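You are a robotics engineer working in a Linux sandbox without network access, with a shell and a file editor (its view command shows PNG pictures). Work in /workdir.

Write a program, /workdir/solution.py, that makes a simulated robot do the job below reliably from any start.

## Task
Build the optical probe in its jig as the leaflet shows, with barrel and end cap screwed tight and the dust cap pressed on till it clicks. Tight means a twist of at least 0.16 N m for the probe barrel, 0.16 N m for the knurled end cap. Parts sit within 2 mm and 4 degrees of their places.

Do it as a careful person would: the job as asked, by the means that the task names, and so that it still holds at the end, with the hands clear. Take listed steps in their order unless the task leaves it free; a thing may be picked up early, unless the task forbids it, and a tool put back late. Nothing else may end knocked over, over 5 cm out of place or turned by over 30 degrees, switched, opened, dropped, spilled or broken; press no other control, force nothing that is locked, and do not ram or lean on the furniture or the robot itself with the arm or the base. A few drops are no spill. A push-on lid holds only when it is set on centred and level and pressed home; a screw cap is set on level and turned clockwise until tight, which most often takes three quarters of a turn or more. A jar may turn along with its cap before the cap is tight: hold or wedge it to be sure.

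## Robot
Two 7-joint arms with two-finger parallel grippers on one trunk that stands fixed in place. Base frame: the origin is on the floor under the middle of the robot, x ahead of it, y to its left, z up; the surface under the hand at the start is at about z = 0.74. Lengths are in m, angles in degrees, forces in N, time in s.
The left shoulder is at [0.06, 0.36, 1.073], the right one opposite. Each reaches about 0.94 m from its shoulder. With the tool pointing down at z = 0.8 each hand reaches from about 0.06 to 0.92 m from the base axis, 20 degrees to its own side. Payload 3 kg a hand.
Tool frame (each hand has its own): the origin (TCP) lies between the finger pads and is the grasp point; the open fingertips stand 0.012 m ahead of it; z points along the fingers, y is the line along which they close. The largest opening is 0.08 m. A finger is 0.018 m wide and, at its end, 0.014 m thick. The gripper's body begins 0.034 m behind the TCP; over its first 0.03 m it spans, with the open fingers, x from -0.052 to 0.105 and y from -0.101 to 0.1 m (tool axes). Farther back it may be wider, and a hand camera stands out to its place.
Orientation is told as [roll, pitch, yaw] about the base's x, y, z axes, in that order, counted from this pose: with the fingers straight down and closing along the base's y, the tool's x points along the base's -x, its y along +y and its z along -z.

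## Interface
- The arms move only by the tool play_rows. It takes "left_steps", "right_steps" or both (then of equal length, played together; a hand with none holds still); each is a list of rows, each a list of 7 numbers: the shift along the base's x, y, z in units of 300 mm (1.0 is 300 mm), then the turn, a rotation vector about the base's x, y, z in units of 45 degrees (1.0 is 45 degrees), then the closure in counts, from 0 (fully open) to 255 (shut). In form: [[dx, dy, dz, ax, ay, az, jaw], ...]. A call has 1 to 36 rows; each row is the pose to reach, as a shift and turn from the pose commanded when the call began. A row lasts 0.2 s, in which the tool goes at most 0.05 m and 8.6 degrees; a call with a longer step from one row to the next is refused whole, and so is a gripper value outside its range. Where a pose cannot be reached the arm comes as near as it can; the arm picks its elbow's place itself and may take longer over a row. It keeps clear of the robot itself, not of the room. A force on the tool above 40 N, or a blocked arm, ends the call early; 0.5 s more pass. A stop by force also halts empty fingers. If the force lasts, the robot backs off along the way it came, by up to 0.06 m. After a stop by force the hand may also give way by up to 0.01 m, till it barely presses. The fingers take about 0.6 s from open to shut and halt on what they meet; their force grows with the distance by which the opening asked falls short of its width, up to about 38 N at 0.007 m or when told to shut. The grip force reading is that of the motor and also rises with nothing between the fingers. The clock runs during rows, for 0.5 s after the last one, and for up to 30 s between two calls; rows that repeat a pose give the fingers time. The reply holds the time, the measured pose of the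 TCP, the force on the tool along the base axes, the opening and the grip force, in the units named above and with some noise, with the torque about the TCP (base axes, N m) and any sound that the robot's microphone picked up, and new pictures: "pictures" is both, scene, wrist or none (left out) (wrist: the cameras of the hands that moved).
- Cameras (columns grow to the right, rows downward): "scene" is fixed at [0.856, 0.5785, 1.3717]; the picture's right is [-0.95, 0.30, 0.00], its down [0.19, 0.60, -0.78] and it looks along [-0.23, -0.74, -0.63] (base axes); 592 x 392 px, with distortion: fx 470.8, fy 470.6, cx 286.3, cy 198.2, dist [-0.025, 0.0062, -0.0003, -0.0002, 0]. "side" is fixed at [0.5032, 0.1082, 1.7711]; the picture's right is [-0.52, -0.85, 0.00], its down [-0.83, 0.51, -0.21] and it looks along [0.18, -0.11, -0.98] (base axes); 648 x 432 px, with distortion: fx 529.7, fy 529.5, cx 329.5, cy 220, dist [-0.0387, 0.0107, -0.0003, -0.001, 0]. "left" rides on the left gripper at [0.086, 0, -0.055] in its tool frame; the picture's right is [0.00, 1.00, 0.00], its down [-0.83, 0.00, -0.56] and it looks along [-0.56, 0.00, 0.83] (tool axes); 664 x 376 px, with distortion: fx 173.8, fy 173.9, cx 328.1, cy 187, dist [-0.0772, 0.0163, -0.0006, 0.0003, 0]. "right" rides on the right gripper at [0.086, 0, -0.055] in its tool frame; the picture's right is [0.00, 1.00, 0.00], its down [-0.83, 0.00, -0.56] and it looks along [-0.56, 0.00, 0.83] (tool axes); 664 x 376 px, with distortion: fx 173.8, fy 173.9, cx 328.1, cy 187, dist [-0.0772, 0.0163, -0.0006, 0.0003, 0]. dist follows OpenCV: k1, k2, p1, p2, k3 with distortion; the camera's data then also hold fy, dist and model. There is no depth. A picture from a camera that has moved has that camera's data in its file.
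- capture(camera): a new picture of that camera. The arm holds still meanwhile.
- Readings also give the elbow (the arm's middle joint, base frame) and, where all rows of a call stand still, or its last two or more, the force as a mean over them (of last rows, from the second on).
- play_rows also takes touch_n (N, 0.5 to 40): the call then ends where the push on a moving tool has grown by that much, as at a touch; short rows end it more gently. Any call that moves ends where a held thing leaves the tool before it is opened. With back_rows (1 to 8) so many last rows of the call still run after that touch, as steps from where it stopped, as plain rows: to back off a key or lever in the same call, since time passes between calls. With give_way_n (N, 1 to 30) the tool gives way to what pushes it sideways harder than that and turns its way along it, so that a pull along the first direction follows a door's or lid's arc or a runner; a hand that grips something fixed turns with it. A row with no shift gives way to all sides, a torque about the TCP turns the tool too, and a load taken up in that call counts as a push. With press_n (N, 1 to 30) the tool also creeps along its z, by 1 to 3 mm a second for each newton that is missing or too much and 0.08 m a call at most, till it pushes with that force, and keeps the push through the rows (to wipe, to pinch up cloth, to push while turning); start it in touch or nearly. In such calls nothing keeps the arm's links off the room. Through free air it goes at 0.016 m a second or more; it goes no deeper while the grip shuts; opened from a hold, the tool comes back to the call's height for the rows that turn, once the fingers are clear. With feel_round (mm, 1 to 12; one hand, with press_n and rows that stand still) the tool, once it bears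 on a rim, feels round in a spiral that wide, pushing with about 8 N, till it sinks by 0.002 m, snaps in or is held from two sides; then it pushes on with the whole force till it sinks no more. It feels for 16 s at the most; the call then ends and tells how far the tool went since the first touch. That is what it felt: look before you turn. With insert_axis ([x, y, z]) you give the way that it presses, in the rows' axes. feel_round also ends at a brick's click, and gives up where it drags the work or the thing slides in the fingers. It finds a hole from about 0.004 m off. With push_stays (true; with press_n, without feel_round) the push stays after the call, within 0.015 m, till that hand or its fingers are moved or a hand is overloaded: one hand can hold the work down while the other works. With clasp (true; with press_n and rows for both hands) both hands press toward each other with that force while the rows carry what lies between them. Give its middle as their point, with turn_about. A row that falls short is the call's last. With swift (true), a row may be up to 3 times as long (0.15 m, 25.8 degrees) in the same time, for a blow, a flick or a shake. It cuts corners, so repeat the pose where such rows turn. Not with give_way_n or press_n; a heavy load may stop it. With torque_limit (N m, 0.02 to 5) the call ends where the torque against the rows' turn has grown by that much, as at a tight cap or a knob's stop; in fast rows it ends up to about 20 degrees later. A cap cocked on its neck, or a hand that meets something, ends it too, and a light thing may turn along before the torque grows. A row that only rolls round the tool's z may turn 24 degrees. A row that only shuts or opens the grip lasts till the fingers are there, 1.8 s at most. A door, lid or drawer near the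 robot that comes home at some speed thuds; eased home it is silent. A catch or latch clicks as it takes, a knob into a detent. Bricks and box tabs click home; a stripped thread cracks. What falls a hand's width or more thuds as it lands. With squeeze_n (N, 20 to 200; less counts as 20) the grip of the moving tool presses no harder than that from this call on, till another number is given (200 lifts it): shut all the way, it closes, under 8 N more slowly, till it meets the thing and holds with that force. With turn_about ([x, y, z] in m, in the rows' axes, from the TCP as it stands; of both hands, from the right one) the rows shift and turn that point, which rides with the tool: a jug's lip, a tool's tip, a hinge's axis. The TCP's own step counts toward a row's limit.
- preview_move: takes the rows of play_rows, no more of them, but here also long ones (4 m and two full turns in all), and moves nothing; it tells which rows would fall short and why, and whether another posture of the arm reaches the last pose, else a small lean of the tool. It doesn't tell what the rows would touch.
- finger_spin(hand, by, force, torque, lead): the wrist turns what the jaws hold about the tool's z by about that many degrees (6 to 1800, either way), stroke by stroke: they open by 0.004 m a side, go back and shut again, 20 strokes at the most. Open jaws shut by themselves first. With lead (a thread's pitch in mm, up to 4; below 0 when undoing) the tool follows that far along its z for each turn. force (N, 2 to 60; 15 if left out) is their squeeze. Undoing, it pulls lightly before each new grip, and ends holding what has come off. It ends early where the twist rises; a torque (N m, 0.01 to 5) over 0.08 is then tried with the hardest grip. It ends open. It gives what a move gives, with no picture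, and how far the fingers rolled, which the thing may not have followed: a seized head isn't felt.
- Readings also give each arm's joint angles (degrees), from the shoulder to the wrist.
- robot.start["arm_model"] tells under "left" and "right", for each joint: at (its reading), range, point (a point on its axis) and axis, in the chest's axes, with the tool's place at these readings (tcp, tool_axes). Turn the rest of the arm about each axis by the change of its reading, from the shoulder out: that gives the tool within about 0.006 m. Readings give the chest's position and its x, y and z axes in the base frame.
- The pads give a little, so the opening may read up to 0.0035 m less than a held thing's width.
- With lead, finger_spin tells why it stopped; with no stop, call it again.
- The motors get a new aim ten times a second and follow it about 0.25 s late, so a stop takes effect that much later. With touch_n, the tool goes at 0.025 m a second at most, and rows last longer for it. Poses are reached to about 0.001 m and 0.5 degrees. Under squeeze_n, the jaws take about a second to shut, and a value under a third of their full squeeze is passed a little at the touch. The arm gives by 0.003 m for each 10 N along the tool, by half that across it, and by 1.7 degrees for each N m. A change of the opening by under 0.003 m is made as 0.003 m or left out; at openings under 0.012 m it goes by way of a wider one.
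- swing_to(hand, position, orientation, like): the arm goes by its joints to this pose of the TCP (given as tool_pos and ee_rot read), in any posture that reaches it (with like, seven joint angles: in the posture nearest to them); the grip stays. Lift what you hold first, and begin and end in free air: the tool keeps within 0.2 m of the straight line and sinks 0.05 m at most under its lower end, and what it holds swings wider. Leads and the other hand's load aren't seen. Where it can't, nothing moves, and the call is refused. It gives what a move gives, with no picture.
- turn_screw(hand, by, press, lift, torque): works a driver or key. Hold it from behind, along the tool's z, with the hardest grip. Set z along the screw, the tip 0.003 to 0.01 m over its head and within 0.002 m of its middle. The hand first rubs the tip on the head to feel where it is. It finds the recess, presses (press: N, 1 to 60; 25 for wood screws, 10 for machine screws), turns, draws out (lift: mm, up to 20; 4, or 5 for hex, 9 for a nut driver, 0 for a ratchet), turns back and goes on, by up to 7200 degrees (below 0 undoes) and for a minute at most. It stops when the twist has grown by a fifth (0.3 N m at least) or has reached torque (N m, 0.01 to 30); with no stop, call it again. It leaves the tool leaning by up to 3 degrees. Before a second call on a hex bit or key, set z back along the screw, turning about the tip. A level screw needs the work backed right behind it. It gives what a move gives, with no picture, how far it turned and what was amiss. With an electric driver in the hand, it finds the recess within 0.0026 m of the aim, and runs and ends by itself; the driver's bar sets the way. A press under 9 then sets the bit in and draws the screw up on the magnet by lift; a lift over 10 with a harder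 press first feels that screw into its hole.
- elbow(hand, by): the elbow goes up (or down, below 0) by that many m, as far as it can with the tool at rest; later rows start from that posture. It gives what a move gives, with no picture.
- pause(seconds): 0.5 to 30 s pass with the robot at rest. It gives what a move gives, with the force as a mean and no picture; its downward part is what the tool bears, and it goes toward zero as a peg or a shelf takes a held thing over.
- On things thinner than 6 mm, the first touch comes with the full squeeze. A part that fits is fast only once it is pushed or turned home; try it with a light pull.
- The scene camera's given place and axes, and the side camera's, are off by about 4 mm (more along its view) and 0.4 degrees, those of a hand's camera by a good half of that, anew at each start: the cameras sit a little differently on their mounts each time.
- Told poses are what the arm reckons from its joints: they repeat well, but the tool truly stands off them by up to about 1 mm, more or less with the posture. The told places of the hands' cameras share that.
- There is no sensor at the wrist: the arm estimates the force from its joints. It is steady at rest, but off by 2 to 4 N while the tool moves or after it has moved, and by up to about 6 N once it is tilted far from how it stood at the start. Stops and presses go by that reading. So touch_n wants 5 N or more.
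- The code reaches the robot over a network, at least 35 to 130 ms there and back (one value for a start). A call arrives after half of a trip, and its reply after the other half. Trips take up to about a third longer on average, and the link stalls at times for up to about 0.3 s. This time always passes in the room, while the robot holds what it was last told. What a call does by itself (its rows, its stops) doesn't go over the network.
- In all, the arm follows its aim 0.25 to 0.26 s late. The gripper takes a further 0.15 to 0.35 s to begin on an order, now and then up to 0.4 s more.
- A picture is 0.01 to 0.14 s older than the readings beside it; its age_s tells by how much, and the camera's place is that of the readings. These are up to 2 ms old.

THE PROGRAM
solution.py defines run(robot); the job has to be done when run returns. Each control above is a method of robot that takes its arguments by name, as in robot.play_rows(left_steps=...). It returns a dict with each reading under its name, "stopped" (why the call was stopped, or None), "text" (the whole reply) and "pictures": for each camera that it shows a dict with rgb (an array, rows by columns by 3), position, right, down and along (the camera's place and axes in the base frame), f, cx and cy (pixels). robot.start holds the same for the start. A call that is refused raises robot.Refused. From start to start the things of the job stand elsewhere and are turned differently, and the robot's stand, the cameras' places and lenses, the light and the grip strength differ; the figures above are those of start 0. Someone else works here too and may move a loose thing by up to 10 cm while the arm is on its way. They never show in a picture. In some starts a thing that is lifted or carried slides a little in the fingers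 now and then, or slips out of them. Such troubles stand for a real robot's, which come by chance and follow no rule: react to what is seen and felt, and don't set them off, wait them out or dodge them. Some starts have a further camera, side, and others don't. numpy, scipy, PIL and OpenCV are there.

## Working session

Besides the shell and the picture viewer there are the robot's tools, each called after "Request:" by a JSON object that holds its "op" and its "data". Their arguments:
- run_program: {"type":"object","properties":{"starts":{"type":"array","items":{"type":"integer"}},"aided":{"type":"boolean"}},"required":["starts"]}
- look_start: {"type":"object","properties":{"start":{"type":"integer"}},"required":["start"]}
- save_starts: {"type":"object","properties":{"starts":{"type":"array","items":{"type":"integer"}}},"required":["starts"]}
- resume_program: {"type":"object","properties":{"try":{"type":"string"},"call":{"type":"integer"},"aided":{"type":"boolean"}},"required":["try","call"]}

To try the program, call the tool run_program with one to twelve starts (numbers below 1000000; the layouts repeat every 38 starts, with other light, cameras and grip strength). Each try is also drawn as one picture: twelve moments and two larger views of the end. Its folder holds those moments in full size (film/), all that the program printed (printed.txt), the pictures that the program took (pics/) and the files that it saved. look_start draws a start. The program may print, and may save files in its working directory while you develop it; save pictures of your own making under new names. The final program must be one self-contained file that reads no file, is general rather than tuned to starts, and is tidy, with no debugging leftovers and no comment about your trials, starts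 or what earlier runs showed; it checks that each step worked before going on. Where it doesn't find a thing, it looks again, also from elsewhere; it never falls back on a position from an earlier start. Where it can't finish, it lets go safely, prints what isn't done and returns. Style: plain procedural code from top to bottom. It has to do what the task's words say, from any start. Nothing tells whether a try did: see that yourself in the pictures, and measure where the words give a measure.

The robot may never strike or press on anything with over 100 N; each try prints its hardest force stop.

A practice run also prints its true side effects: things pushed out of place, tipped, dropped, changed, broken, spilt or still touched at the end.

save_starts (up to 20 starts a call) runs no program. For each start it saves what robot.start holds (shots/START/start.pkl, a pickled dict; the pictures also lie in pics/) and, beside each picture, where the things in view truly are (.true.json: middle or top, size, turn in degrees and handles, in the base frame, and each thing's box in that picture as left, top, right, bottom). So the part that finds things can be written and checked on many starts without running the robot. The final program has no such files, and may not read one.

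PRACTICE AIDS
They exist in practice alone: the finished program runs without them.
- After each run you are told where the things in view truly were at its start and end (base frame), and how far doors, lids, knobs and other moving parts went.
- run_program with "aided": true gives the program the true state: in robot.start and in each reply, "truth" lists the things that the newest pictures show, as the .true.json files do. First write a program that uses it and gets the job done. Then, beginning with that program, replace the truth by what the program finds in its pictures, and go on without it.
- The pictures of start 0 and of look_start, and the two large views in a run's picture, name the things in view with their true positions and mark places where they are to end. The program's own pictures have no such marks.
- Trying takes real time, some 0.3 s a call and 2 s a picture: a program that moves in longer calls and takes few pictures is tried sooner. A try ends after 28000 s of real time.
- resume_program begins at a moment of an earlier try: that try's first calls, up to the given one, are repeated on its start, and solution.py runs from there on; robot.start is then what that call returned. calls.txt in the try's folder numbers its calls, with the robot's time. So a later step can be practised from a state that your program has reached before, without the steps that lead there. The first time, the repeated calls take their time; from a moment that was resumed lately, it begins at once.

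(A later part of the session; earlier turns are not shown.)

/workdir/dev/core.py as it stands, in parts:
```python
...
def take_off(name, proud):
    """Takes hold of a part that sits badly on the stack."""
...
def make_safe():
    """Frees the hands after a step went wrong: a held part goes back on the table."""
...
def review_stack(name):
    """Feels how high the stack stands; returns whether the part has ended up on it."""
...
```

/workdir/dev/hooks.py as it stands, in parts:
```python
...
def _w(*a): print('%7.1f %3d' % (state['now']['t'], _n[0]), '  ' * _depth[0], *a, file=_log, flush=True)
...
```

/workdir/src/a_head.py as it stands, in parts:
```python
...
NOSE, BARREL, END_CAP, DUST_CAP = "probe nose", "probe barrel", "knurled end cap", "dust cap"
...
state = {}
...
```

```bash
cd /workdir; cat src/b_pictures.py src/c_finding.py; cat dev/hooks.py; cat dev/build.sh dev/resume.sh dev/brief.sh
```

```text
# ---------------------------------------------------------------- pictures

def mounted(view, error):
    """The view with its camera shifted and turned on the mount by `error`."""
    place, axes = view["told"]
    return {**view, "place": place + axes @ error[:3], "axes": axes @ Rotation.from_rotvec(error[3:]).as_matrix()}


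def project(view, points):
    q = (points - view["place"]) @ view["axes"]
    depth = np.maximum(q[..., 2], 0.01)
    x, y = np.clip(q[..., 0] / depth, -4, 4), np.clip(q[..., 1] / depth, -4, 4)
    k1, k2, p1, p2, k3 = view["dist"]
    r = x * x + y * y
    g = 1 + r * (k1 + r * (k2 + r * k3))
    return view["centre"] + view["focal"] * np.stack(
        [x * g + 2 * p1 * x * y + p2 * (r + 2 * x * x), y * g + p1 * (r + 2 * y * y) + 2 * p2 * x * y], -1)


def read(image, pixels, kind=cv2.INTER_LINEAR):
    """The image's values at a 2-D array of pixel places; zero outside of it."""
    pixels = pixels.astype(np.float32)
    return cv2.remap(image, pixels[..., 0], pixels[..., 1], kind)


def blank(mask, view, points, margin):
    """Blanks the convex outline of the points in the mask."""
    hull = cv2.convexHull(np.clip(project(view, points), -2000, 2000).round().astype(np.int32))
    cv2.fillConvexPoly(mask, hull, 0)
    cv2.polylines(mask, [hull], True, 0, margin)


def make_view(picture, error, fingers):
    """A hand camera's picture with its geometry, its edges and its colours against the table's."""
    u, _, vt = np.linalg.svd(np.column_stack([picture["right"], picture["down"], picture["along"]]))
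    rgb = picture["rgb"].astype(np.float32)
    view = mounted({"told": (np.array(picture["position"], float), u @ vt), "rgb": rgb,
                    "focal": np.array([picture["f"], picture["fy"]]), "dist": np.array(picture["dist"], float),
                    "centre": np.array([picture["cx"], picture["cy"]])}, error)
    view["open"] = np.zeros(rgb.shape[:2], np.float32)
    view["open"][3:int(0.82 * len(rgb)), 3:-3] = 1
    for points in fingers:
        blank(view["open"], view, points, 3)

    soft = cv2.GaussianBlur(rgb, (0, 0), 1.0)
    table = project(view, table_grid(view["place"], 0.25, 0.01))
    bare = read(soft, table)[read(view["open"], table) > 0.99]
    logs = np.log((soft + 10) / (np.median(bare, 0) + 10))
    red, blue, light = logs[..., 0] - logs[..., 1], logs[..., 2] - logs[..., 1], logs.mean(2)
    hue, strength = np.degrees(np.arctan2(blue, red)), np.hypot(red, blue)
    paint = {name: np.clip((strength - 0.13) / 0.1, 0, 1) * np.exp(-(wrapped(hue - h) / 20) ** 4) for name, h in HUES.items()}
    paint["blue"] *= np.clip((strength - 0.12 + 0.3 * np.minimum(light, 0)) / 0.1, 0, 1)
    paint["teal"] = np.clip((0.14 * np.minimum(light, 0) - red - 0.01) / 0.06, 0, 1) * (blue > 0)
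    paint["black"] = np.clip((-light - 0.45) / 0.25, 0, 1) * np.clip((0.55 - strength) / 0.15, 0, 1) * (1 - paint["teal"] / 2)
    paint["grey"] = np.clip((light + 0.95) / 0.25, 0, 1) * np.clip((0.25 - strength) / 0.1, 0, 1)
    paint["glass"] = np.maximum(paint["teal"], 0.45 * paint["black"])
    paint["not black"], paint["not teal"] = 1 - paint["black"], 1 - paint["teal"]
    view["paint"], view["light"] = paint, light

    # Edge strength with the doubled angle of its direction, so that light-dark equals dark-light.
    sharp = soft - 0.7 * cv2.GaussianBlur(rgb, (0, 0), 3.5)
    gx, gy = (cv2.Sobel(sharp, cv2.CV_32F, dx, 1 - dx) / 8 for dx in (1, 0))
    xx, yy, xy = (gx * gx).sum(2), (gy * gy).sum(2), (gx * gy).sum(2)
    view["grain"] = float(np.median((xx + yy)[view["open"] > 0]))
    view["edges"] = np.dstack([xx - yy, 2 * xy]) / (xx + yy + 6 * view["grain"] + 6)[..., None]
    texture = cv2.GaussianBlur(np.linalg.norm(view["edges"], axis=2), (0, 0), 2)
    paint["ribs"] = 0.25 + 0.75 * paint["grey"] * np.clip(texture / 0.2 - 1, 0, 1)
    return view


def table_grid(centre, half, step, z=TABLE):
    ticks = np.arange(-half, half + step / 2, step)
    x, y = np.meshgrid(centre[0] + ticks, centre[1] + ticks, indexing="ij")
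    return np.stack([x, y, np.full_like(x, z)], -1)


def nearest_edges(view, pixels, normals, reach):
    """For each pixel, how far along its normal the best edge lies, and that edge's weight."""
    ticks = np.arange(-reach - 2.5, reach + 2.6, 0.25)
    along = normals @ [[0, 1], [-1, 0]]
    lines = sum(read(view["rgb"], (pixels + side * along)[:, None] + ticks[:, None] * normals[:, None],
                     cv2.INTER_CUBIC) for side in (-1, 0, 1)) / 3
    lines = cv2.GaussianBlur(lines, (17, 1), 2.4)
    slope = np.linalg.norm(np.gradient(lines, 0.25, axis=1), axis=2)
    peak = (slope >= np.roll(slope, 1, 1)) & (slope >= np.roll(slope, -1, 1)) & (np.abs(ticks) <= reach)
    best = np.clip((peak * slope * (1 - 0.5 * (ticks / reach) ** 2)).argmax(1), 1, len(ticks) - 2)
    line = np.arange(len(pixels))
    before, top, after = slope[line, best - 1], slope[line, best], slope[line, best + 1]
    shift = ticks[best] + 0.125 * np.clip((before - after) / np.minimum(before - 2 * top + after, -1e-6), -1, 1)
    return shift, peak[line, best] * top ** 2 / (top ** 2 + 12 * view["grain"] + 20)


def in_picture(view, points, tangents):
    """Pixels of outline points and the outline's normals there."""
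    pixels = project(view, points)
    return pixels, unit(project(view, points + 1e-4 * tangents) - pixels + 1e-12) @ [[0, 1], [-1, 0]]


def hidden(name, pose, points, eye):
    """Which points the part covers, seen from `eye`."""
    steps = np.r_[np.arange(1, 20, 1.5), np.arange(20, 130, 5)] * MM
    rays = (points[:, None] + steps[:, None] * unit(eye - points)[:, None] - pose[0]) / MM
    z = rays @ pose[1]
    r = np.sqrt(np.maximum((rays ** 2).sum(2) - z * z, 0))
    return np.any([(r > inner + 0.1 if inner else True) & (r < outer - 0.1) & (z > low + 0.1) & (z < high - 0.1)
                   for inner, outer, low, high, _ in TUBES[name]], axis=(0, 2))


def outline(name, pose, eye, rims=None, spacing=2.5):
    """Points and tangents of the part's visible edges: its rims and the sides of its tubes."""
    foot, axis = pose
    points, tangents = [], []
    for radius, height in rims or RIMS[name]:
        out = spokes(axis, int(2 * np.pi * radius / spacing))
        points.append(foot + (height * axis + radius * out) * MM)
        tangents.append(np.cross(axis, out))
    toward = eye - foot - axis * ((eye - foot) @ axis)
    for _, outer, low, high, _ in [] if rims else TUBES[name]:
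        cosine = outer * MM / max(np.linalg.norm(toward), 1e-6)
        for side in (-1, 1) if cosine < 0.8 else ():
            out = cosine * unit(toward) + side * np.sqrt(1 - cosine ** 2) * np.cross(axis, unit(toward))
            heights = np.arange(low + spacing / 2, high, spacing / np.sqrt(1 - (unit(eye - foot) @ axis) ** 2))
            points.append(foot + (heights[:, None] * axis + outer * out) * MM)
            tangents.append(np.tile(axis, (len(heights), 1)))
    points, tangents = np.vstack(points), np.vstack(tangents)
    seen = ~hidden(name, pose, points, eye)
    return points[seen], tangents[seen]


def skin(view, name, pose):
    """The paints that must show, each with its points: on the tubes, and round a black part."""
    foot, axis = pose
    out = spokes(axis, 12)
    faces, on_table = [], bool(middle(name, pose)[2] < TABLE + 0.07)
    for inner, outer, low, high, paint in TUBES[name] + BORES.get(name, []) * on_table:
        circles = [((inner + outer) / 2, high + 0.2), ((inner + outer) / 2, low - 0.2)]
        circles += [(outer, z) for z in np.linspace(low, high, 3 + int((high - low) / 15))[1:-1]]
        points = np.vstack([foot + (z * axis + r * out) * MM for r, z in circles])
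        faces.append((paint, points[~hidden(name, pose, points, view["place"])]))
    if TUBES[name][0][4] == "black" and on_table:
        hull = hull_of(name, pose) - middle(name, pose)
        rim = cv2.convexHull(project(view, middle(name, pose) + hull).astype(np.float32), returnPoints=False)
        faces += [("not black", middle(name, pose) + 1.3 * arc) for arc in np.array_split(hull[rim.ravel()], 4)]
    return [(paint, points) for paint, points in faces if len(points) > 3]


def match(view, name, pose, shifts):
    """How well the part, moved by each of the shifts, agrees with the picture (0 to 1)."""
    points, tangents = outline(name, pose, view["place"], spacing=4)
    _, normals = in_picture(view, points, tangents)
    doubled = np.stack([normals[:, 0] ** 2 - normals[:, 1] ** 2, 2 * normals[:, 0] * normals[:, 1]], 1)
    pixels = project(view, points + shifts[:, None])
    shown = read(view["open"], pixels)
    edges = (shown * (read(view["edges"], pixels) * doubled).sum(2)).sum(1) / np.maximum(shown.sum(1), 0.7 * len(points))
    paints = [np.ones(len(shifts))]
    for paint, face in skin(view, name, pose) if view["paint"] else []:
        pixels = project(view, face + shifts[:, None])
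        shown = read(view["open"], pixels)
        paints.append(((shown * read(view["paint"][paint], pixels)).sum(1) + 1) / (shown.sum(1) + 1))
    return (np.maximum(edges, 0) + 0.15) / 1.15 * np.clip((np.min(paints, 0) - 0.2) / 0.5, 0.01, 1)


def moved(name, pose, change):
    """The pose shifted by change[:3] and turned about its middle by change[3:]."""
    axis = Rotation.from_rotvec(change[3:]).apply(pose[1])
    return middle(name, pose) + change[:3] - axis * HEIGHT[name] / 2, axis


def fit(views, name, pose, freedoms, rims=None, reaches=(3, 2, 1.5)):
    """Fits the outline to the edges; `freedoms` are rows of six by which the pose may change.

    Returns the pose and the share of the outline that lies on an edge.
    """
    freedoms = np.array(freedoms, float)
    for reach in reaches:
        centre = middle(name, pose)
        found = []
        for view in views:
            points, tangents = outline(name, pose, view["place"], rims, spacing=1.5)
            pixels, normals = in_picture(view, points, tangents)
            shift, weight = nearest_edges(view, pixels, normals, reach)
            shown = read(view["open"], pixels[None])[0] > 0.99
            motions = [free[:3] + np.cross(free[3:], points - centre) for free in freedoms]
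            slopes = np.stack([((project(view, points + 1e-5 * m) - pixels) * normals).sum(1) / 1e-5
                               for m in motions], 1)
            found.append((slopes[shown], shift[shown], weight[shown]))
        slopes, shift, weight = (np.concatenate(part) for part in zip(*found))
        step = np.zeros(len(freedoms))
        for scale in (reach, reach / 2, reach / 3, reach / 4):
            trust = weight / (1 + ((shift - slopes @ step) / scale) ** 2) ** 2
            normal = slopes.T @ (slopes * trust[:, None])
            step = np.linalg.solve(normal + np.diag(1e-3 * np.diag(normal) + 1), slopes.T @ (trust * shift))
        pose = moved(name, pose, step @ freedoms)
    return pose, float(np.sum(weight * (np.abs(shift - slopes @ step) < 0.6)) / max(len(weight), 20))


# ---------------------------------------------------------------- finding things in a view

FLAT = np.eye(6)[[0, 1]]
FLAT_AND_YAW = np.eye(6)[[0, 1, 5]]


def best_shift(view, name, pose, half, step):
    shifts = table_grid((0, 0), half, step, 0).reshape(-1, 3)
    scores = match(view, name, pose, shifts)
    return float(scores.max()), (pose[0] + shifts[scores.argmax()], pose[1])


def best_of(found):
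    return max(found, key=lambda one: one[0], default=(0, None))


def polish(view, name, pose):
    """The score and pose after fitting the part, on its level, to the edges nearby."""
    pose, _ = fit([view], name, pose, FLAT if abs(pose[1][2]) > 0.99 else FLAT_AND_YAW)
    return float(match(view, name, pose, np.zeros((1, 3)))[0]), pose


def search(view, name, place, tilt):
    """The score and best pose near `place` of the part resting on the table at this tilt."""
    pixel = np.linalg.norm(view["place"] - at_height(place, TABLE)) / view["focal"][0]
    half = 0.3 * HEIGHT[name] + 0.012
    step = max(1.4 * pixel, half / 10)
    blurred = {**view, "edges": cv2.GaussianBlur(view["edges"], (0, 0), 0.4 * step / pixel)}
    rough = [best_shift(blurred, name, resting(name, place, leaning(azimuth, tilt)), half, step)
             for azimuth in range(0, 360 if tilt % 180 else 1, 12)]
    score, first = best_of(rough)
    found = []
    for score, pose in (score, first), best_of(one for one in rough if one[1][1][:2] @ first[1][:2] < 0):
        if score > 0.15:
            turns = [leaning(bearing(pose[1]) + turn, tilt) for turn in (range(-9, 10, 3) if tilt % 180 else [0])]
            _, pose = best_of(best_shift(view, name, resting(name, middle(name, pose), axis), 1.5 * step, step / 4)
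                              for axis in turns)
            found.append(polish(view, name, pose))
    return best_of(found)


def leaflet_points(leaflet, across, up):
    """Points on the leaflet's face, from the middle of its lower edge to the right and up."""
    x, y, yaw = (np.asarray(value)[..., None] for value in leaflet)
    back, cos, sin = up * np.sin(LEAFLET_LEAN), np.cos(np.radians(yaw)), np.sin(np.radians(yaw))
    x, y = x + back * cos + across * sin, y + back * sin - across * cos
    return np.stack([x, y, np.broadcast_to(TABLE + up * np.cos(LEAFLET_LEAN), x.shape)], -1)


def find_leaflet(views):
    """Place and yaw of the leaflet's lower edge and a score, from the pictures printed on it."""
    marks = [("dark", [(u, v) for u in (100, 108, 173, 181) for v in (18, 33, 62, 77)] + [(19, 50), (19, 62), (19, 74)]),
             ("paper", [(u, v) for u in (88, 194) for v in (18, 48, 77)] + [(u, 6) for u in (100, 140, 180)]
              + [(u, v) for u in (-5, 45) for v in (55, 75)] + [(124, 48), (156, 48)]),
             ("orange", [(140, 48), (-82, 50), (-82, 57), (-52, 86)]),
             ("green", [(-171, 146), (-150, 146), (-160, 140)]), ("purple", [(-11, 146), (10, 146), (0, 140)])]
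    paints = [{**view["paint"], "dark": np.clip(-view["light"] / 0.3, 0, 1),
               "paper": view["paint"]["grey"] * np.clip(view["light"] / 0.3 + 1, 0, 1)} for view in views]
    best = np.array([0.88, -0.1, 0.0])
    for spans, steps in [((0.2, 0.3, 15), (0.008, 0.008, 3)), ((0.012, 0.012, 3), (0.002, 0.002, 0.5))]:
        grid = np.meshgrid(*[b + np.arange(-s, s + d / 2, d) for b, s, d in zip(best, spans, steps)], indexing="ij")
        tries = [values.reshape(len(values), -1) for values in grid]
        total = 0
        for paint, spots in marks:
            points = leaflet_points(tries, *(np.array(spots).T * MM))
            likeness = shown = 0
            for view, images in zip(views, paints):
                pixels = project(view, points.reshape(len(points), -1, 3))
                visible = read(view["open"], pixels)
                likeness, shown = likeness + read(images[paint], pixels) * visible, shown + visible
            total = total + (likeness / np.maximum(shown, 1)).reshape(points.shape[:3]).mean(2) / len(marks)
        best = np.array([values.ravel()[total.argmax()] for values in tries])
    return total.max(), best


def find_jig(view):
    """A score and the rough middle of the jig: a dark socket in a light boss on a blue-grey plate."""
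    places = table_grid(view["place"], 0.22, 0.003, BOSS_TOP)

    def around(image, radius, drop=0.0):
        return np.array([read(image, project(view, places + radius * out - drop * UP)) for out in spokes(UP, 12)])

    contrast = np.sort(around(view["light"], 0.025), 0)[2] - around(view["light"], 0.01).max(0)
    plate = around(view["paint"]["teal"], 0.042, 0.024).mean(0)
    score = np.maximum(contrast, 0) * plate * around(view["open"], 0.03).min(0)
    return score.max(), places.reshape(-1, 3)[score.argmax()]


def hexagon(width, yaw, count):
    """Points on the sides of a level hexagon about the origin, and the sides' outward normals."""
    out = heading(np.repeat(yaw + 60.0 * np.arange(6), count))
    return width * (out / 2 + np.tile(np.linspace(-0.22, 0.22, count), 6)[:, None] * np.cross(UP, out)), out


def boss_edges(centre, yaw):
    """Points on the jig's socket and on the rim round it, with normals into the light face."""
    sides, out = hexagon(SOCKET, yaw, 8)
    return centre + np.vstack([sides, BOSS * spokes(UP, 48)]), np.vstack([out, -spokes(UP, 48)])


def fit_socket(views, centre):
    """The socket's middle and yaw, the camera's error on the hand, and the misfit in pixels."""
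    def contrast(view, yaw):
        points, out = boss_edges(centre, yaw)
        dark, light = (read(view["light"], project(view, points + shifts[:, None] + d * out)) for d in (-MM, MM))
        return np.clip(light - dark, -0.3, 0.3).mean(1)

    def misfit(x):
        points, _ = boss_edges(at_height(x, BOSS_TOP), x[2])
        gaps = [weight * (((project(mounted(view, x[4:]), points) - pixels) * normals).sum(1) + x[3])
                for view, (pixels, normals, weight) in zip(views, sights)]
        return np.concatenate(gaps + [x[4:7] / 0.005, x[7:] / 0.005])

    shifts = table_grid((0, 0), 0.014, 0.001, 0).reshape(-1, 3)
    scores = np.array([[contrast(view, yaw) for view in views] for yaw in range(0, 60, 5)])
    turn = scores.max(2).sum(1).argmax()
    x = np.r_[centre[:2], 5.0 * turn, np.zeros(7)]  # middle, yaw, the edges' blur, the camera's error
    guesses = [(view, boss_edges(centre + shifts[score.argmax()], x[2])) for view, score in zip(views, scores[turn])]
    for reach in (5, 2, 1.5):
        sights = []
        for view, (points, out) in guesses:
            pixels, normals = in_picture(view, points, np.cross(UP, out))
            shift, weight = nearest_edges(view, pixels, normals, reach)
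            sights.append((pixels + shift[:, None] * normals, normals, weight * read(view["open"], pixels[None])[0]))
        result = least_squares(misfit, x, loss="soft_l1", f_scale=reach / 8, x_scale=np.r_[MM, MM, 1, 1, [MM] * 6],
                               max_nfev=15)
        x = result.x
        guesses = [(mounted(view, x[4:]), boss_edges(at_height(x, BOSS_TOP), x[2])) for view in views]
    return at_height(x, BOSS_TOP), x[2], x[4:], float(np.percentile(np.abs(result.fun), 75))


def hex_scores(view, pose, yaws):
    """For each yaw of the nose's flats, how well its hexagonal end agrees with the view's edges."""
    scores = []
    for yaw in yaws:
        sides, out = hexagon(HEX, yaw, 12)
        corners = np.repeat(HEX / np.sqrt(3) * heading(yaw + 30 + 60.0 * np.arange(6)), 6, 0)
        points = pose[0] + np.vstack([sides, corners + np.tile(np.linspace(2, 12, 6), 6)[:, None] * MM * UP])
        toward = unit(at_height(view["place"] - pose[0], 0))
        facing = np.r_[out @ toward > 0.25, unit(corners) @ toward > 0]
        facing &= ~hidden(NOSE, pose, points + 1.5 * MM * unit(at_height((points - pose[0]).T, 0 * facing).T), view["place"])
        pixels, normals = in_picture(view, points, np.vstack([np.cross(UP, out), np.tile(UP, (36, 1))]))
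        doubled = np.stack([normals[:, 0] ** 2 - normals[:, 1] ** 2, 2 * normals[:, 0] * normals[:, 1]], 1)
        scores.append((read(view["edges"], pixels[None])[0] * doubled).sum(1)[facing].mean())
    return np.array(scores)


def in_sight(view, place):
    """Whether the view shows this place of the table whole and steeply enough."""
    corners = at_height(place, TABLE + 0.02) + 0.022 * spokes(UP, 6)
    return (apart(view["place"], place) < 1.05 * (view["place"][2] - TABLE)
            and read(view["open"], project(view, corners)[None]).min() > 0.99)


def free_table(view, known):
    """A mask of the view without the leaflet, the jig and the known parts."""
    mask = view["open"].copy()
    for across in np.arange(-0.213, 0.2, 0.0426):
        strip = leaflet_points(state["leaflet"], across + np.repeat([0, 0.0426], 4), np.tile([0, 0.1, 0.2, 0.31], 2))
        blank(mask, view, strip, 5)
    blank(mask, view, at_height(state["jig"], TABLE) + PLATE * box((-1, 1), (-1, 1), (0, 1)) / MM, 3)
    blank(mask, view, np.vstack([state["jig"] - drop * UP + BOSS * spokes(UP, 12) for drop in (0, 0.024)]), 5)
    for name, pose in {**state["built"], **known}.items():
        blank(mask, view, hull_of(name, pose), 5)
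    return mask


def shows(view, mask, name, pose):
    """Whether the part in this pose is in sight and mostly within the mask."""
    return in_sight(view, middle(name, pose)) and read(mask, project(view, hull_of(name, pose))[None]).mean() > 0.5


def find_part(view, name, mask):
    """The score and pose of the best likeness of the part within the mask."""
    view = {**view, "edges": view["edges"] * mask[..., None]}
    _, radius, _, high, paint = min(TUBES[name], key=lambda tube: tube[4] == "grey")
    places = table_grid(view["place"], 1.1 * (view["place"][2] - TABLE), 0.002, TABLE + 0.8 * min(high, 40) * MM)

    def spread(image, mm):
        return cv2.GaussianBlur(read(image, project(view, places)), (0, 0), mm / 2)

    densities = []
    if paint != "grey":
        densities.append(spread(view["paint"][paint] * mask, 0.6 * radius) - spread(view["paint"][paint] * mask, 2 * radius))
    if TUBES[name][0][4] == "grey" and (paint == "grey" or len(state["rests"][name]) > 1):
        # On a round thing the edges run all ways, so that their doubled angles cancel.
        densities.append(spread(np.linalg.norm(view["edges"], axis=2), 14) - np.linalg.norm(spread(view["edges"], 14), axis=2) - 0.08)
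    found = []
    for density in densities:
        peaks = (density >= cv2.dilate(density, np.ones((15, 15)))) & (density > 0.04)
        candidates = [place for place in places[peaks][np.argsort(-density[peaks])] if read(mask, project(view, place)[None, None]) > 0]
        found += [search(view, name, place, tilt) for place in candidates[:4] for tilt in state["rests"][name]]
    return best_of((score, pose) for score, pose in found if pose and shows(view, mask, name, pose))


def update_map(views, least=SEEN):
    """Confirms the loose parts that should be in the views, and searches them for the missing ones."""
    loose, doubtful = state["loose"], {}
    for name, pose in list(loose.items()):
        others = {other: loose[other] for other in loose if other != name}
        showing = [view for view in views if shows(view, free_table(view, others), name, pose)]
        score, seen = best_of(polish(view, name, best_shift(view, name, pose, 0.008, 0.001)[1]) for view in showing)
        if score > SEEN:
            loose[name] = seen
        elif showing:
            state["last"][name], doubtful[name] = middle(name, loose.pop(name)), [(score, seen)]
    for name in [name for name in ORDER if name not in PLAIN] + PLAIN:
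        if name not in loose and name not in state["built"] and name not in state["held"].values():
            found = [find_part(view, name, free_table(view, loose)) for view in views]
            score, pose = best_of(found + doubtful.get(name, []))
            if score > (FAINT if name in doubtful else least):
                loose[name] = pose


# ================================================================ development hooks
import pickle as _pk, time as _time, functools as _ft, sys as _sys
np.set_printoptions(suppress=True, precision=4, linewidth=200)
_log = open('log.txt', 'w'); _depth = [0]; _T = {}; _n = [0]
def _w(*a): print('%7.1f %3d' % (state['now']['t'], _n[0]), '  ' * _depth[0], *a, file=_log, flush=True)
def _f(v):
    if isinstance(v, dict): return '<view>' if 'rgb' in v else '{..}'
    if isinstance(v, (tuple, list)): return '(' + ' '.join(_f(x) for x in v[:6]) + ')'
    if isinstance(v, np.ndarray): return '[' + ' '.join('%.4g' % round(float(x), 4) for x in v.ravel()[:6]) + ']'
    if isinstance(v, float): return '%.4g' % v
    return str(v)
def _wrap(name, after=None):
    fn = globals()[name]
    def w(*a, **k):
        if name in ('insert', 'finish', 'make_safe', 'push_in'): _pk.dump({k: v for k, v in state.items() if k not in ('robot', 'now')}, open('s%03d.pkl' % _n[0], 'wb'))
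        _w(name, *map(_f, a), *(f'{x}={y}' for x, y in k.items())); _depth[0] += 1
        try: r = fn(*a, **k)
        except Trouble as t:
            if not getattr(t, 'told', 0): _w('TROUBLE', t); t.told = 1
            raise
        finally: _depth[0] -= 1
        extra = after(r, *a) if after else ''
        if r is not None and not isinstance(r, dict) or extra: _w('  ->', _f(r) if not isinstance(r, dict) else '', extra)
        return r
    globals()[name] = w
_call = call
def call(control, **a):
    r = _call(control, **a); _n[0] += 1
    for t in r.get('truth') or []: _T[t['name']] = t
    if control == 'capture' and a['camera'] in SIDE:
        p = dict(r['pictures'][a['camera']]); h = a['camera']
        p['dev'] = dict(hand=h, tool=tool(h), opening=opening_of(h), truth=r.get('truth'), by=_sys._getframe(2).f_code.co_name,
                        state={k: (dict(v) if isinstance(v, dict) else v) for k, v in state.items() if k not in ('robot', 'now')})
        del p['rgb']; _pk.dump(p, open('v%03d.pkl' % _n[0], 'wb'))
    if 'ound' in r['text'] or 'click' in r['text'] or 'thud' in r['text']: _w('  SOUND', [l for l in r['text'].split('\n') if 'ound' in l or 'click' in l or 'thud' in l])
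    snd = {k: v for k, v in r.items() if 'sound' in k or 'heard' in k}
    if r.get('stopped') and 'as much as was asked' not in r['stopped'] or snd: _w('  !', control, (r.get('stopped') or '')[:150], snd or '')
    if control == 'elbow': _w('  elbow', a['hand'], r[a['hand'] + '_elbow'], _f(stance_of(a['hand'])))
    if control == 'finger_spin': _w('  spin', r['fingers rolled'], r['strokes'], _st())
    return r
def _err(name, pose):
    t = _T.get(name)
    if not t or pose is None: return ''
    return 'truth err %s tilt %s/%.0f' % (((middle(name, pose) - t['centre']) * 1000).round(1), t['tilt'], angle_between(pose[1], UP)) + (' az %.0f' % wrapped(bearing(pose[1]) - t['yaw']) if t['tilt'] > 20 else '')
def _st(h='right'): return '%s F%s o=%.4f' % (_f(stance_of(h)), state['now'][h + '_contact_force'], opening_of(h))
_after = dict(locate=lambda r, n: _err(n, r), survey=lambda r: ' '.join(n.split()[-2][:4] + ':' + ('%.0f' % (1000 * apart(middle(n, state['loose'][n]), _T[n]['centre'])) if n in _T else 'ok') if n in state['loose'] else n + ':MISSING' for n in ORDER),
              measure_jig=lambda r: '%s %.1f %s' % (state['jig'], state['socket yaw'], (state['error']['right'] * 1000).round(1)),
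              take=lambda r, h, n, s: 'grasp %s o=%.4f' % (_f(state['as taken']), opening_of(h)),
              check_grasp=lambda r, h: 'slid %s ' % ((state['grasp'][0] - state['as taken'][0][0]) * 1000).round(1) + _err(state['held'][h], held_pose(h)), press=lambda r, *a: 'togo %.1f %s' % (1000 * left_to_go(state['held']['right']), _st()) if 'right' in state['held'] else _st(),
              hex_yaw=lambda r: 'truth %.1f' % wrapped(state['socket yaw'] - _T[NOSE]['yaw'] + stance_of('right')[3], 60) if NOSE in _T else '',
              finish=lambda r, n: 'off %s %s' % (((state['built'][n][0] - state['jig'])[:2] * 1000).round(2), _err(n, state['built'][n])))
for _name in 'survey measure_jig hunt locate take check_grasp key_in put_down move_aside fetch push_in press hex_yaw insert finish make_safe screw_down feel_top review_stack wiggle'.split():
    if _name in globals(): _wrap(_name, _after.get(_name))
_route = route
def route(hand, start, goal, opening, load=(), ease=0):
    r = _route(hand, start, goal, opening, load, ease)
    if r is None and _sys._getframe(1).f_code.co_name == 'go_round':
        z = max(start[2], goal[2]) + 0.03
        _w('NO ROUTE', hand, _f(start), _f(goal), np.array([room(hand, s, opening, load, 0.06, ease=0) for s in through([raised(start, z - start[2]), raised(goal, z - goal[2])], 0.04)]).round(3))
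    return r
#!/bin/bash
cd /workdir; cat src/[a-y]_*.py > dev/core.py
if [ "$1" = final ]; then cp dev/core.py solution.py; else cat dev/core.py dev/hooks.py "$@" > solution.py; fi
python3 -m py_compile solution.py && rm -rf __pycache__
#!/bin/bash
# usage: resume.sh runs/xxx/v187.pkl [python statement to run instead of build_all()]
cd /workdir
python3 - "$@" <<'P'
import sys,pickle,base64
p=pickle.load(open(sys.argv[1],'rb')); st=p['dev']['state'] if 'dev' in p else p
body=open(sys.argv[2]).read() if len(sys.argv)>2 and sys.argv[2].endswith('.py') else 'def go(): '+(sys.argv[2] if len(sys.argv)>2 else 'build()')
open('dev/_resume.py','w').write('''
%s
def run(robot):
    import base64
    state.update(_pk.loads(base64.b64decode(%r)))
    state.update(robot=robot, now=dict(robot.start)); state.setdefault('failed', []); state.setdefault('clicked', False)
    go()
'''%(body,base64.b64encode(pickle.dumps(st))))
P
dev/build.sh dev/_resume.py
#!/bin/bash
# brief view of logs of the given run prefix
for d in /workdir/runs/$1*; do echo "== $d"; grep -E "TROUBLE|NO ROUTE|SOUND|!|spin|move_aside|hunt|feel_round|MISSING|truth -?[0-9]" $d/log.txt | sed -E 's/ +/ /g' | cut -c1-${2:-170}; done
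```

```bash
cd /workdir; cat > dev/rev.py <<'E'
_insert = insert
def insert(name):
    if name in (NOSE, 'blue lens cell', 'pressure ring', BARREL, END_CAP, DUST_CAP):
        n = len(state['built'])
        r = review_stack(name); _w('REVIEW before', name, r, n, len(state['built']))
        _insert(name)
        r = review_stack(name); _w('REVIEW after', name, r, n, len(state['built']))
        if name in ('blue lens cell', END_CAP, DUST_CAP):
            take_off(name, 0.004); _w('TOOK', state['held']); make_safe()
            r = review_stack(name); _w('REVIEW after take off', name, r, n, len(state['built']))
            _insert(name)
    else:
        _insert(name)
E
dev/build.sh dev/rev.py
```

```text
(no output)
```

Request:
{"op": "run_program", "data": {"starts": [5,8], "aided": true}}

```text
start 5: the program ran to its end; ended at 1097 s after 536 calls; force stops 10, the hardest at 48 N; side effects: op dust is still touched; picture: runs/030_start5/film.png
truly, at the start (base frame, m): probe nose middle [0.762, -0.193, 0.764], turned -114.0 degrees; blue lens cell middle [0.541, -0.175, 0.751], turned -26.0 degrees; spacer tube middle [0.644, 0.013, 0.753], turned -132.0 degrees; red aperture stop middle [0.764, -0.328, 0.749], turned 120.0 degrees; green lens cell middle [0.595, 0.24, 0.75], turned 42.0 degrees; black baffle ring middle [0.447, -0.203, 0.749], turned -37.0 degrees; purple filter cell middle [0.804, -0.038, 0.749], turned 125.0 degrees; pressure ring middle [0.483, -0.069, 0.749], turned 141.0 degrees; probe barrel middle [0.817, 0.186, 0.765], turned 104.0 degrees; knurled end cap middle [0.681, -0.408, 0.757], turned 77.0 degrees; dust cap middle [0.681, 0.123, 0.75], turned -37.0 degrees
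truly, at the end (base frame, m): probe nose middle [0.491, -0.074, 0.765], turned -87.0 degrees; blue lens cell middle [0.492, -0.074, 0.795], turned -27.0 degrees; spacer tube middle [0.493, -0.074, 0.812], turned -128.0 degrees; red aperture stop middle [0.494, -0.074, 0.828], turned 123.0 degrees; green lens cell middle [0.495, -0.073, 0.842], turned 51.0 degrees; black baffle ring middle [0.496, -0.073, 0.855], turned -39.0 degrees; purple filter cell middle [0.497, -0.072, 0.868], turned 121.0 degrees; pressure ring middle [0.498, -0.072, 0.88], turned 142.0 degrees; probe barrel middle [0.495, -0.073, 0.839], turned 59.0 degrees; knurled end cap middle [0.498, -0.071, 0.908], turned 83.0 degrees; dust cap middle [0.5, -0.071, 0.924], turned -26.0 degrees
While mounting the probe barrel: the right hand did not get there (stopped in row 2 (right hand): the held thing left the tool; the commanded pose is now the measured one).
While mounting the dust cap: the right hand did not get there (stopped in row 10 (right hand): the force on the tool passed its limit at 40 N (the readings are from after the stop); the commanded pose is now the measured one).
While mounting the dust cap: the right hand did not get there (stopped in row 2 (right hand): the force on the tool passed its limit at 40 N (the readings are from after the stop); the commanded pose is now the measured one).
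While mounting the dust cap: the right hand did not get there (stopped in row 2 (right hand): the force on the tool passed its limit at 42 N (the readings are from after the stop); the commanded pose is now the measured one).
While mounting the dust cap: the right hand did not get there (stopped in row 2 (right hand): the force on the tool passed its limit at 40 N (the readings are from after the stop); the commanded pose is now the measured one).
While mounting the dust cap: the right hand did not get there (stopped in row 2 (right hand): the force on the tool passed its limit at 48 N (the readings are from after the stop); the commanded pose is now the measured one).
While mounting the dust cap: the right hand did not get there (stopped in row 2 (right hand): the force on the tool passed its limit at 41 N (the readings are from after the stop); the commanded pose is now the measured one).
While mounting the dust cap: the right hand did not get there (stopped in row 2 (right hand): the force on the tool passed its limit at 46 N (the readings are from after the stop); the commanded pose is now the measured one).
While mounting the dust cap: the right hand did not get there (stopped in row 2 (right hand): the force on the tool passed its limit at 41 N (the readings are from after the stop); the commanded pose is now the measured one).
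The left hand is not parked: the right hand did not get there (stopped in row 2 (right hand): the force on the tool passed its limit at 41 N (the readings are from after the stop); the commanded pose is now the measured one).
The right hand is not parked: the right hand did not get there (stopped in row 2 (right hand): the force on the tool passed its limit at 41 N (the readings are from after the stop); the commanded pose is now the measured one).
Not done: dust cap.

start 8: the program ran to its end; ended at 1239 s after 580 calls; force stops 10, the hardest at 53 N; side effects: op end is still touched; op dust is still touched; picture: runs/030_start8/film.png
truly, at the start (base frame, m): probe nose middle [0.802, 0.208, 0.764], turned 5.0 degrees; blue lens cell middle [0.686, -0.435, 0.751], turned 8.0 degrees; spacer tube middle [0.604, -0.022, 0.753], turned 80.0 degrees; red aperture stop middle [0.537, -0.099, 0.749], turned -23.0 degrees; green lens cell middle [0.709, 0.193, 0.75], turned -170.0 degrees; black baffle ring middle [0.681, -0.553, 0.749], turned -63.0 degrees; purple filter cell middle [0.806, 0.017, 0.749], turned -169.0 degrees; pressure ring middle [0.783, -0.336, 0.749], turned -55.0 degrees; probe barrel middle [0.826, -0.229, 0.765], turned -140.0 degrees; knurled end cap middle [0.614, -0.212, 0.757], turned -73.0 degrees; dust cap middle [0.61, -0.128, 0.75], turned -84.0 degrees
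truly, at the end (base frame, m): probe nose middle [0.587, -0.009, 0.765], turned 35.0 degrees; blue lens cell middle [0.587, -0.01, 0.794], turned 23.0 degrees; spacer tube middle [0.588, -0.01, 0.812], turned 72.0 degrees; red aperture stop middle [0.588, -0.01, 0.828], turned -12.0 degrees; green lens cell middle [0.588, -0.01, 0.841], turned -154.0 degrees; black baffle ring middle [0.589, -0.009, 0.855], turned -50.0 degrees; purple filter cell middle [0.589, -0.009, 0.867], turned 40.0 degrees; pressure ring middle [0.589, -0.009, 0.88], turned 10.0 degrees; probe barrel middle [0.588, -0.009, 0.839], turned -85.0 degrees; knurled end cap middle [0.589, -0.009, 0.907], turned -71.0 degrees; dust cap middle [0.59, -0.009, 0.922], turned -73.0 degrees
While mounting the dust cap: the right hand did not get there (stopped in row 10 (right hand): the force on the tool passed its limit at 40 N (the readings are from after the stop); the commanded pose is now the measured one).
While mounting the dust cap: the right hand did not get there (stopped in row 2 (right hand): the force on the tool passed its limit at 42 N (the readings are from after the stop); the commanded pose is now the measured one).
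While mounting the dust cap: the right hand did not get there (stopped in row 2 (right hand): the force on the tool passed its limit at 53 N (the readings are from after the stop); the commanded pose is now the measured one).
While mounting the dust cap: the right hand did not get there (stopped in row 2 (right hand): the force on the tool passed its limit at 42 N (the readings are from after the stop); the commanded pose is now the measured one).
While mounting the dust cap: the right hand did not get there (stopped in row 2 (right hand): the force on the tool passed its limit at 43 N (the readings are from after the stop); the commanded pose is now the measured one).
While mounting the dust cap: the right hand did not get there (stopped in row 2 (right hand): the force on the tool passed its limit at 48 N (the readings are from after the stop); the commanded pose is now the measured one).
While mounting the dust cap: the right hand did not get there (stopped in row 2 (right hand): the force on the tool passed its limit at 42 N (the readings are from after the stop); the commanded pose is now the measured one).
While mounting the dust cap: the right hand did not get there (stopped in row 2 (right hand): the force on the tool passed its limit at 42 N (the readings are from after the stop); the commanded pose is now the measured one).
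The left hand is not parked: the right hand did not get there (stopped in row 2 (right hand): the force on the tool passed its limit at 44 N (the readings are from after the stop); the commanded pose is now the measured one).
The right hand is not parked: the right hand did not get there (stopped in row 2 (right hand): the force on the tool passed its limit at 44 N (the readings are from after the stop); the commanded pose is now the measured one).
Not done: dust cap.
```

```bash
cd /workdir; for s in 5 8; do grep -E "REVIEW|TOOK|TROUBLE|feel_top| !" -A0 runs/030_start$s/log.txt | sed -E 's/ +/ /g' | cut -c1-150 | head -70; done
```

```text
 88.5 42 feel_top probe nose 8 0.05
--
 102.4 47 REVIEW before probe nose False 0 0
--
 137.8 74 feel_top probe nose 8 0.05
--
 150.8 79 REVIEW after probe nose True 0 0
--
 150.8 79 feel_top probe nose 8
--
 158.2 85 feel_top blue lens cell 8 0.05
--
 171.6 90 REVIEW before blue lens cell False 1 1
--
 197.7 109 feel_top blue lens cell 8 0.05
--
 210.2 114 REVIEW after blue lens cell True 1 1
 216.9 118 TOOK {'right': 'blue lens cell'}
--
 225.2 122 feel_top blue lens cell 8 0.05
--
 238.8 127 REVIEW after take off blue lens cell False 1 1
--
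 264.2 145 feel_top blue lens cell 8
--
 303.3 174 feel_top spacer tube 8
--
 337.6 199 feel_top red aperture stop 8
--
 419.9 248 feel_top green lens cell 8
--
 476.6 277 feel_top black baffle ring 8
--
 519.4 309 feel_top purple filter cell 8
--
 527.2 315 feel_top pressure ring 8 0.05
--
 540.1 320 REVIEW before pressure ring False 7 7
--
 564.8 338 feel_top pressure ring 8 0.05
--
 577.2 343 REVIEW after pressure ring True 7 7
--
 577.2 343 feel_top pressure ring 8
--
 584.5 349 feel_top probe barrel 8 0.05
--
 597.2 354 REVIEW before probe barrel False 8 8
--
 681.2 396 feel_top probe barrel 8 0.05
 683.3 398 ! play_rows stopped in row 2 (right hand): the held thing left the tool; the commanded pose is now the measured one 
 683.3 398 TROUBLE the right hand did not get there (stopped in row 2 (right hand): the held thing left the tool; the commanded pose is now the measur
--
 683.3 398 feel_top probe barrel 8 0.05
--
 791.9 408 ! finger_spin the twist at the wrist rose to the torque asked for 
--
 793.7 410 feel_top probe barrel 8
--
 803.3 416 feel_top knurled end cap 8 0.05
--
 816.1 421 REVIEW before knurled end cap False 9 9
--
 846.7 443 feel_top knurled end cap 8 0.05
--
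 859.0 448 REVIEW after knurled end cap True 9 9
 865.7 452 TOOK {'right': 'knurled end cap'}
--
 875.6 456 feel_top knurled end cap 8 0.05
--
 126.9 60 feel_top probe nose 8 0.05
--
 140.8 65 REVIEW before probe nose False 0 0
--
 214.4 110 feel_top probe nose 8 0.05
--
 227.2 115 REVIEW after probe nose True 0 0
--
 227.2 115 feel_top probe nose 8
--
 234.6 121 feel_top blue lens cell 8 0.05
--
 248.2 126 REVIEW before blue lens cell False 1 1
--
 272.4 143 feel_top blue lens cell 8 0.05
--
 284.6 148 REVIEW after blue lens cell True 1 1
 291.5 152 TOOK {'right': 'blue lens cell'}
--
 299.7 156 feel_top blue lens cell 8 0.05
--
 313.3 161 REVIEW after take off blue lens cell False 1 1
--
 338.9 179 feel_top blue lens cell 8
--
 374.2 205 feel_top spacer tube 8
--
 412.9 233 feel_top red aperture stop 8
--
 494.0 277 feel_top green lens cell 8
--
 539.3 309 feel_top black baffle ring 8
--
 581.3 340 feel_top purple filter cell 8
--
 589.1 346 feel_top pressure ring 8 0.05
--
 602.4 351 REVIEW before pressure ring False 7 7
--
 637.4 377 feel_top pressure ring 8 0.05
--
 650.0 382 REVIEW after pressure ring True 7 7
--
 650.0 382 feel_top pressure ring 8
--
 657.4 388 feel_top probe barrel 8 0.05
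--
 669.9 393 REVIEW before probe barrel False 8 8
--
 817.5 439 feel_top probe barrel 8 0.05
--
 830.0 444 REVIEW after probe barrel True 8 8
--
 929.9 449 ! finger_spin the twist at the wrist rose to the torque asked for 
--
 932.3 451 feel_top probe barrel 8
--
 941.2 457 feel_top knurled end cap 8 0.05
--
 954.1 462 REVIEW before knurled end cap False 9 9
--
 980.1 478 feel_top knurled end cap 8 0.05
--
 992.5 483 REVIEW after knurled end cap True 9 9
 999.3 487 TOOK {'right': 'knurled end cap'}
--
 1009.1 491 feel_top knurled end cap 8 0.05
--
 1023.0 496 REVIEW after take off knurled end cap False 9 9
--
```

View /workdir/runs/030_start5/film.png

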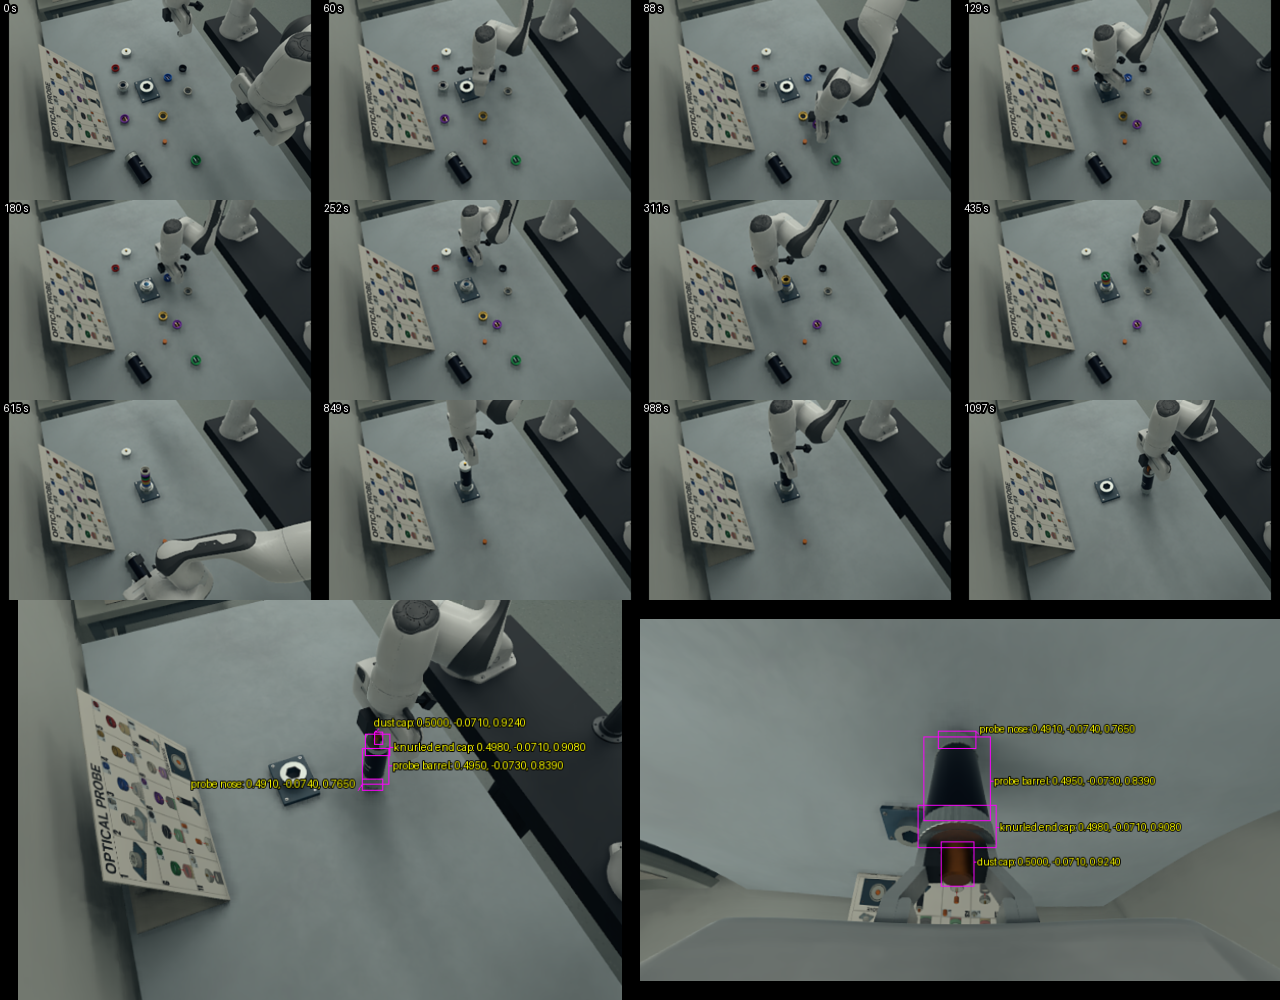

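```bash
cd /workdir; awk '$2>=378 && $2<=412' runs/030_start5/log.txt | sed -E 's/ +/ /g' | cut -c1-190; sed -n 393,400p runs/030_start5/calls.txt | cut -c1-300; for s in 5 8; do grep -E "REVIEW.*dust|TOOK.*dust|snap" runs/030_start$s/log.txt | sed -E 's/ +/ /g' | cut -c1-150; done
```

```text
 659.9 386 -> None grasp (([0.0001 0 0.1058] [-0.0017 0 -1]) ([-0.0011 0.0002 0.106] [-0.0017 0 -1])) o=0.0488
 663.4 387 check_grasp right
 663.4 388 -> slid [0. 0.1 0. ] truth err [-2. -0.2 -0.2] tilt 0/0
 668.3 392 push_in probe barrel 0.0075
 668.3 392 press 10 24
 673.7 393 -> None togo 34.1 [0.6601 -0.1498 0.9309 0.2 0 -0.1] F[0.6, -1.3, -2.8] o=0.0488
 673.7 393 press 10 21
 678.4 394 -> None togo 4.6 [0.6606 -0.1494 0.9014 0.1995 -0.1 -0.3] F[-1.7, -2.2, 8.6] o=0.0488
 681.2 396 review_stack probe barrel
 681.2 396 feel_top probe barrel 8 0.05
 683.3 398 ! play_rows stopped in row 2 (right hand): the held thing left the tool; the commanded pose is now the measured one 
 683.3 398 TROUBLE the right hand did not get there (stopped in row 2 (right hand): the held thing left the tool; the commanded pose is now the measured one)
 683.3 398 make_safe
 683.3 398 review_stack probe barrel
 683.3 398 feel_top probe barrel 8 0.05
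 688.6 401 press 8 25
 694.1 402 -> None [0.6602 -0.1485 0.9265 0.1993 -0.4 -0.1] F[0.5, -1.9, 7.4] o=0.0297
 695.1 403 -> 0.0045 
 695.1 403 -> True 
 695.1 403 finish probe barrel
 695.1 403 screw_down probe barrel
 765.7 407 spin 900.0 7 [0.6598 -0.1502 0.8972 -0.5 -0 0.2] F[1.7, -0.1, -1.5] o=0.0713
 791.9 408 ! finger_spin the twist at the wrist rose to the torque asked for 
 791.9 408 spin 172.0 4 [0.6601 -0.1502 0.8967 61.9 -0.4 -0.3] F[-0.3, -1.2, -0.7] o=0.0717
 793.7 410 -> True 
 793.7 410 feel_top probe barrel 8
 796.7 412 press 8 12
393 673.7 s play_rows
394 678.4 s play_rows
395 680.2 s play_rows
396 681.2 s play_rows
397 682.5 s play_rows
398 683.3 s play_rows
399 684.3 s play_rows
400 685.4 s play_rows
 1038.2 498 REVIEW before dust cap False 10 10
 1063.9 515 ! play_rows {'heard': 'snap'}
 1078.8 522 REVIEW after dust cap True 10 10
 1084.9 526 TOOK {'right': 'dust cap'}
 1092.6 532 ! play_rows stopped in row 2 (right hand): the force on the tool passed its limit at 41 N (the readings are from after the stop); the comm
 1173.0 535 REVIEW before dust cap False 10 10
 1205.2 559 ! play_rows {'heard': 'snap'}
 1220.3 566 REVIEW after dust cap True 10 10
 1226.5 570 TOOK {'right': 'dust cap'}
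```

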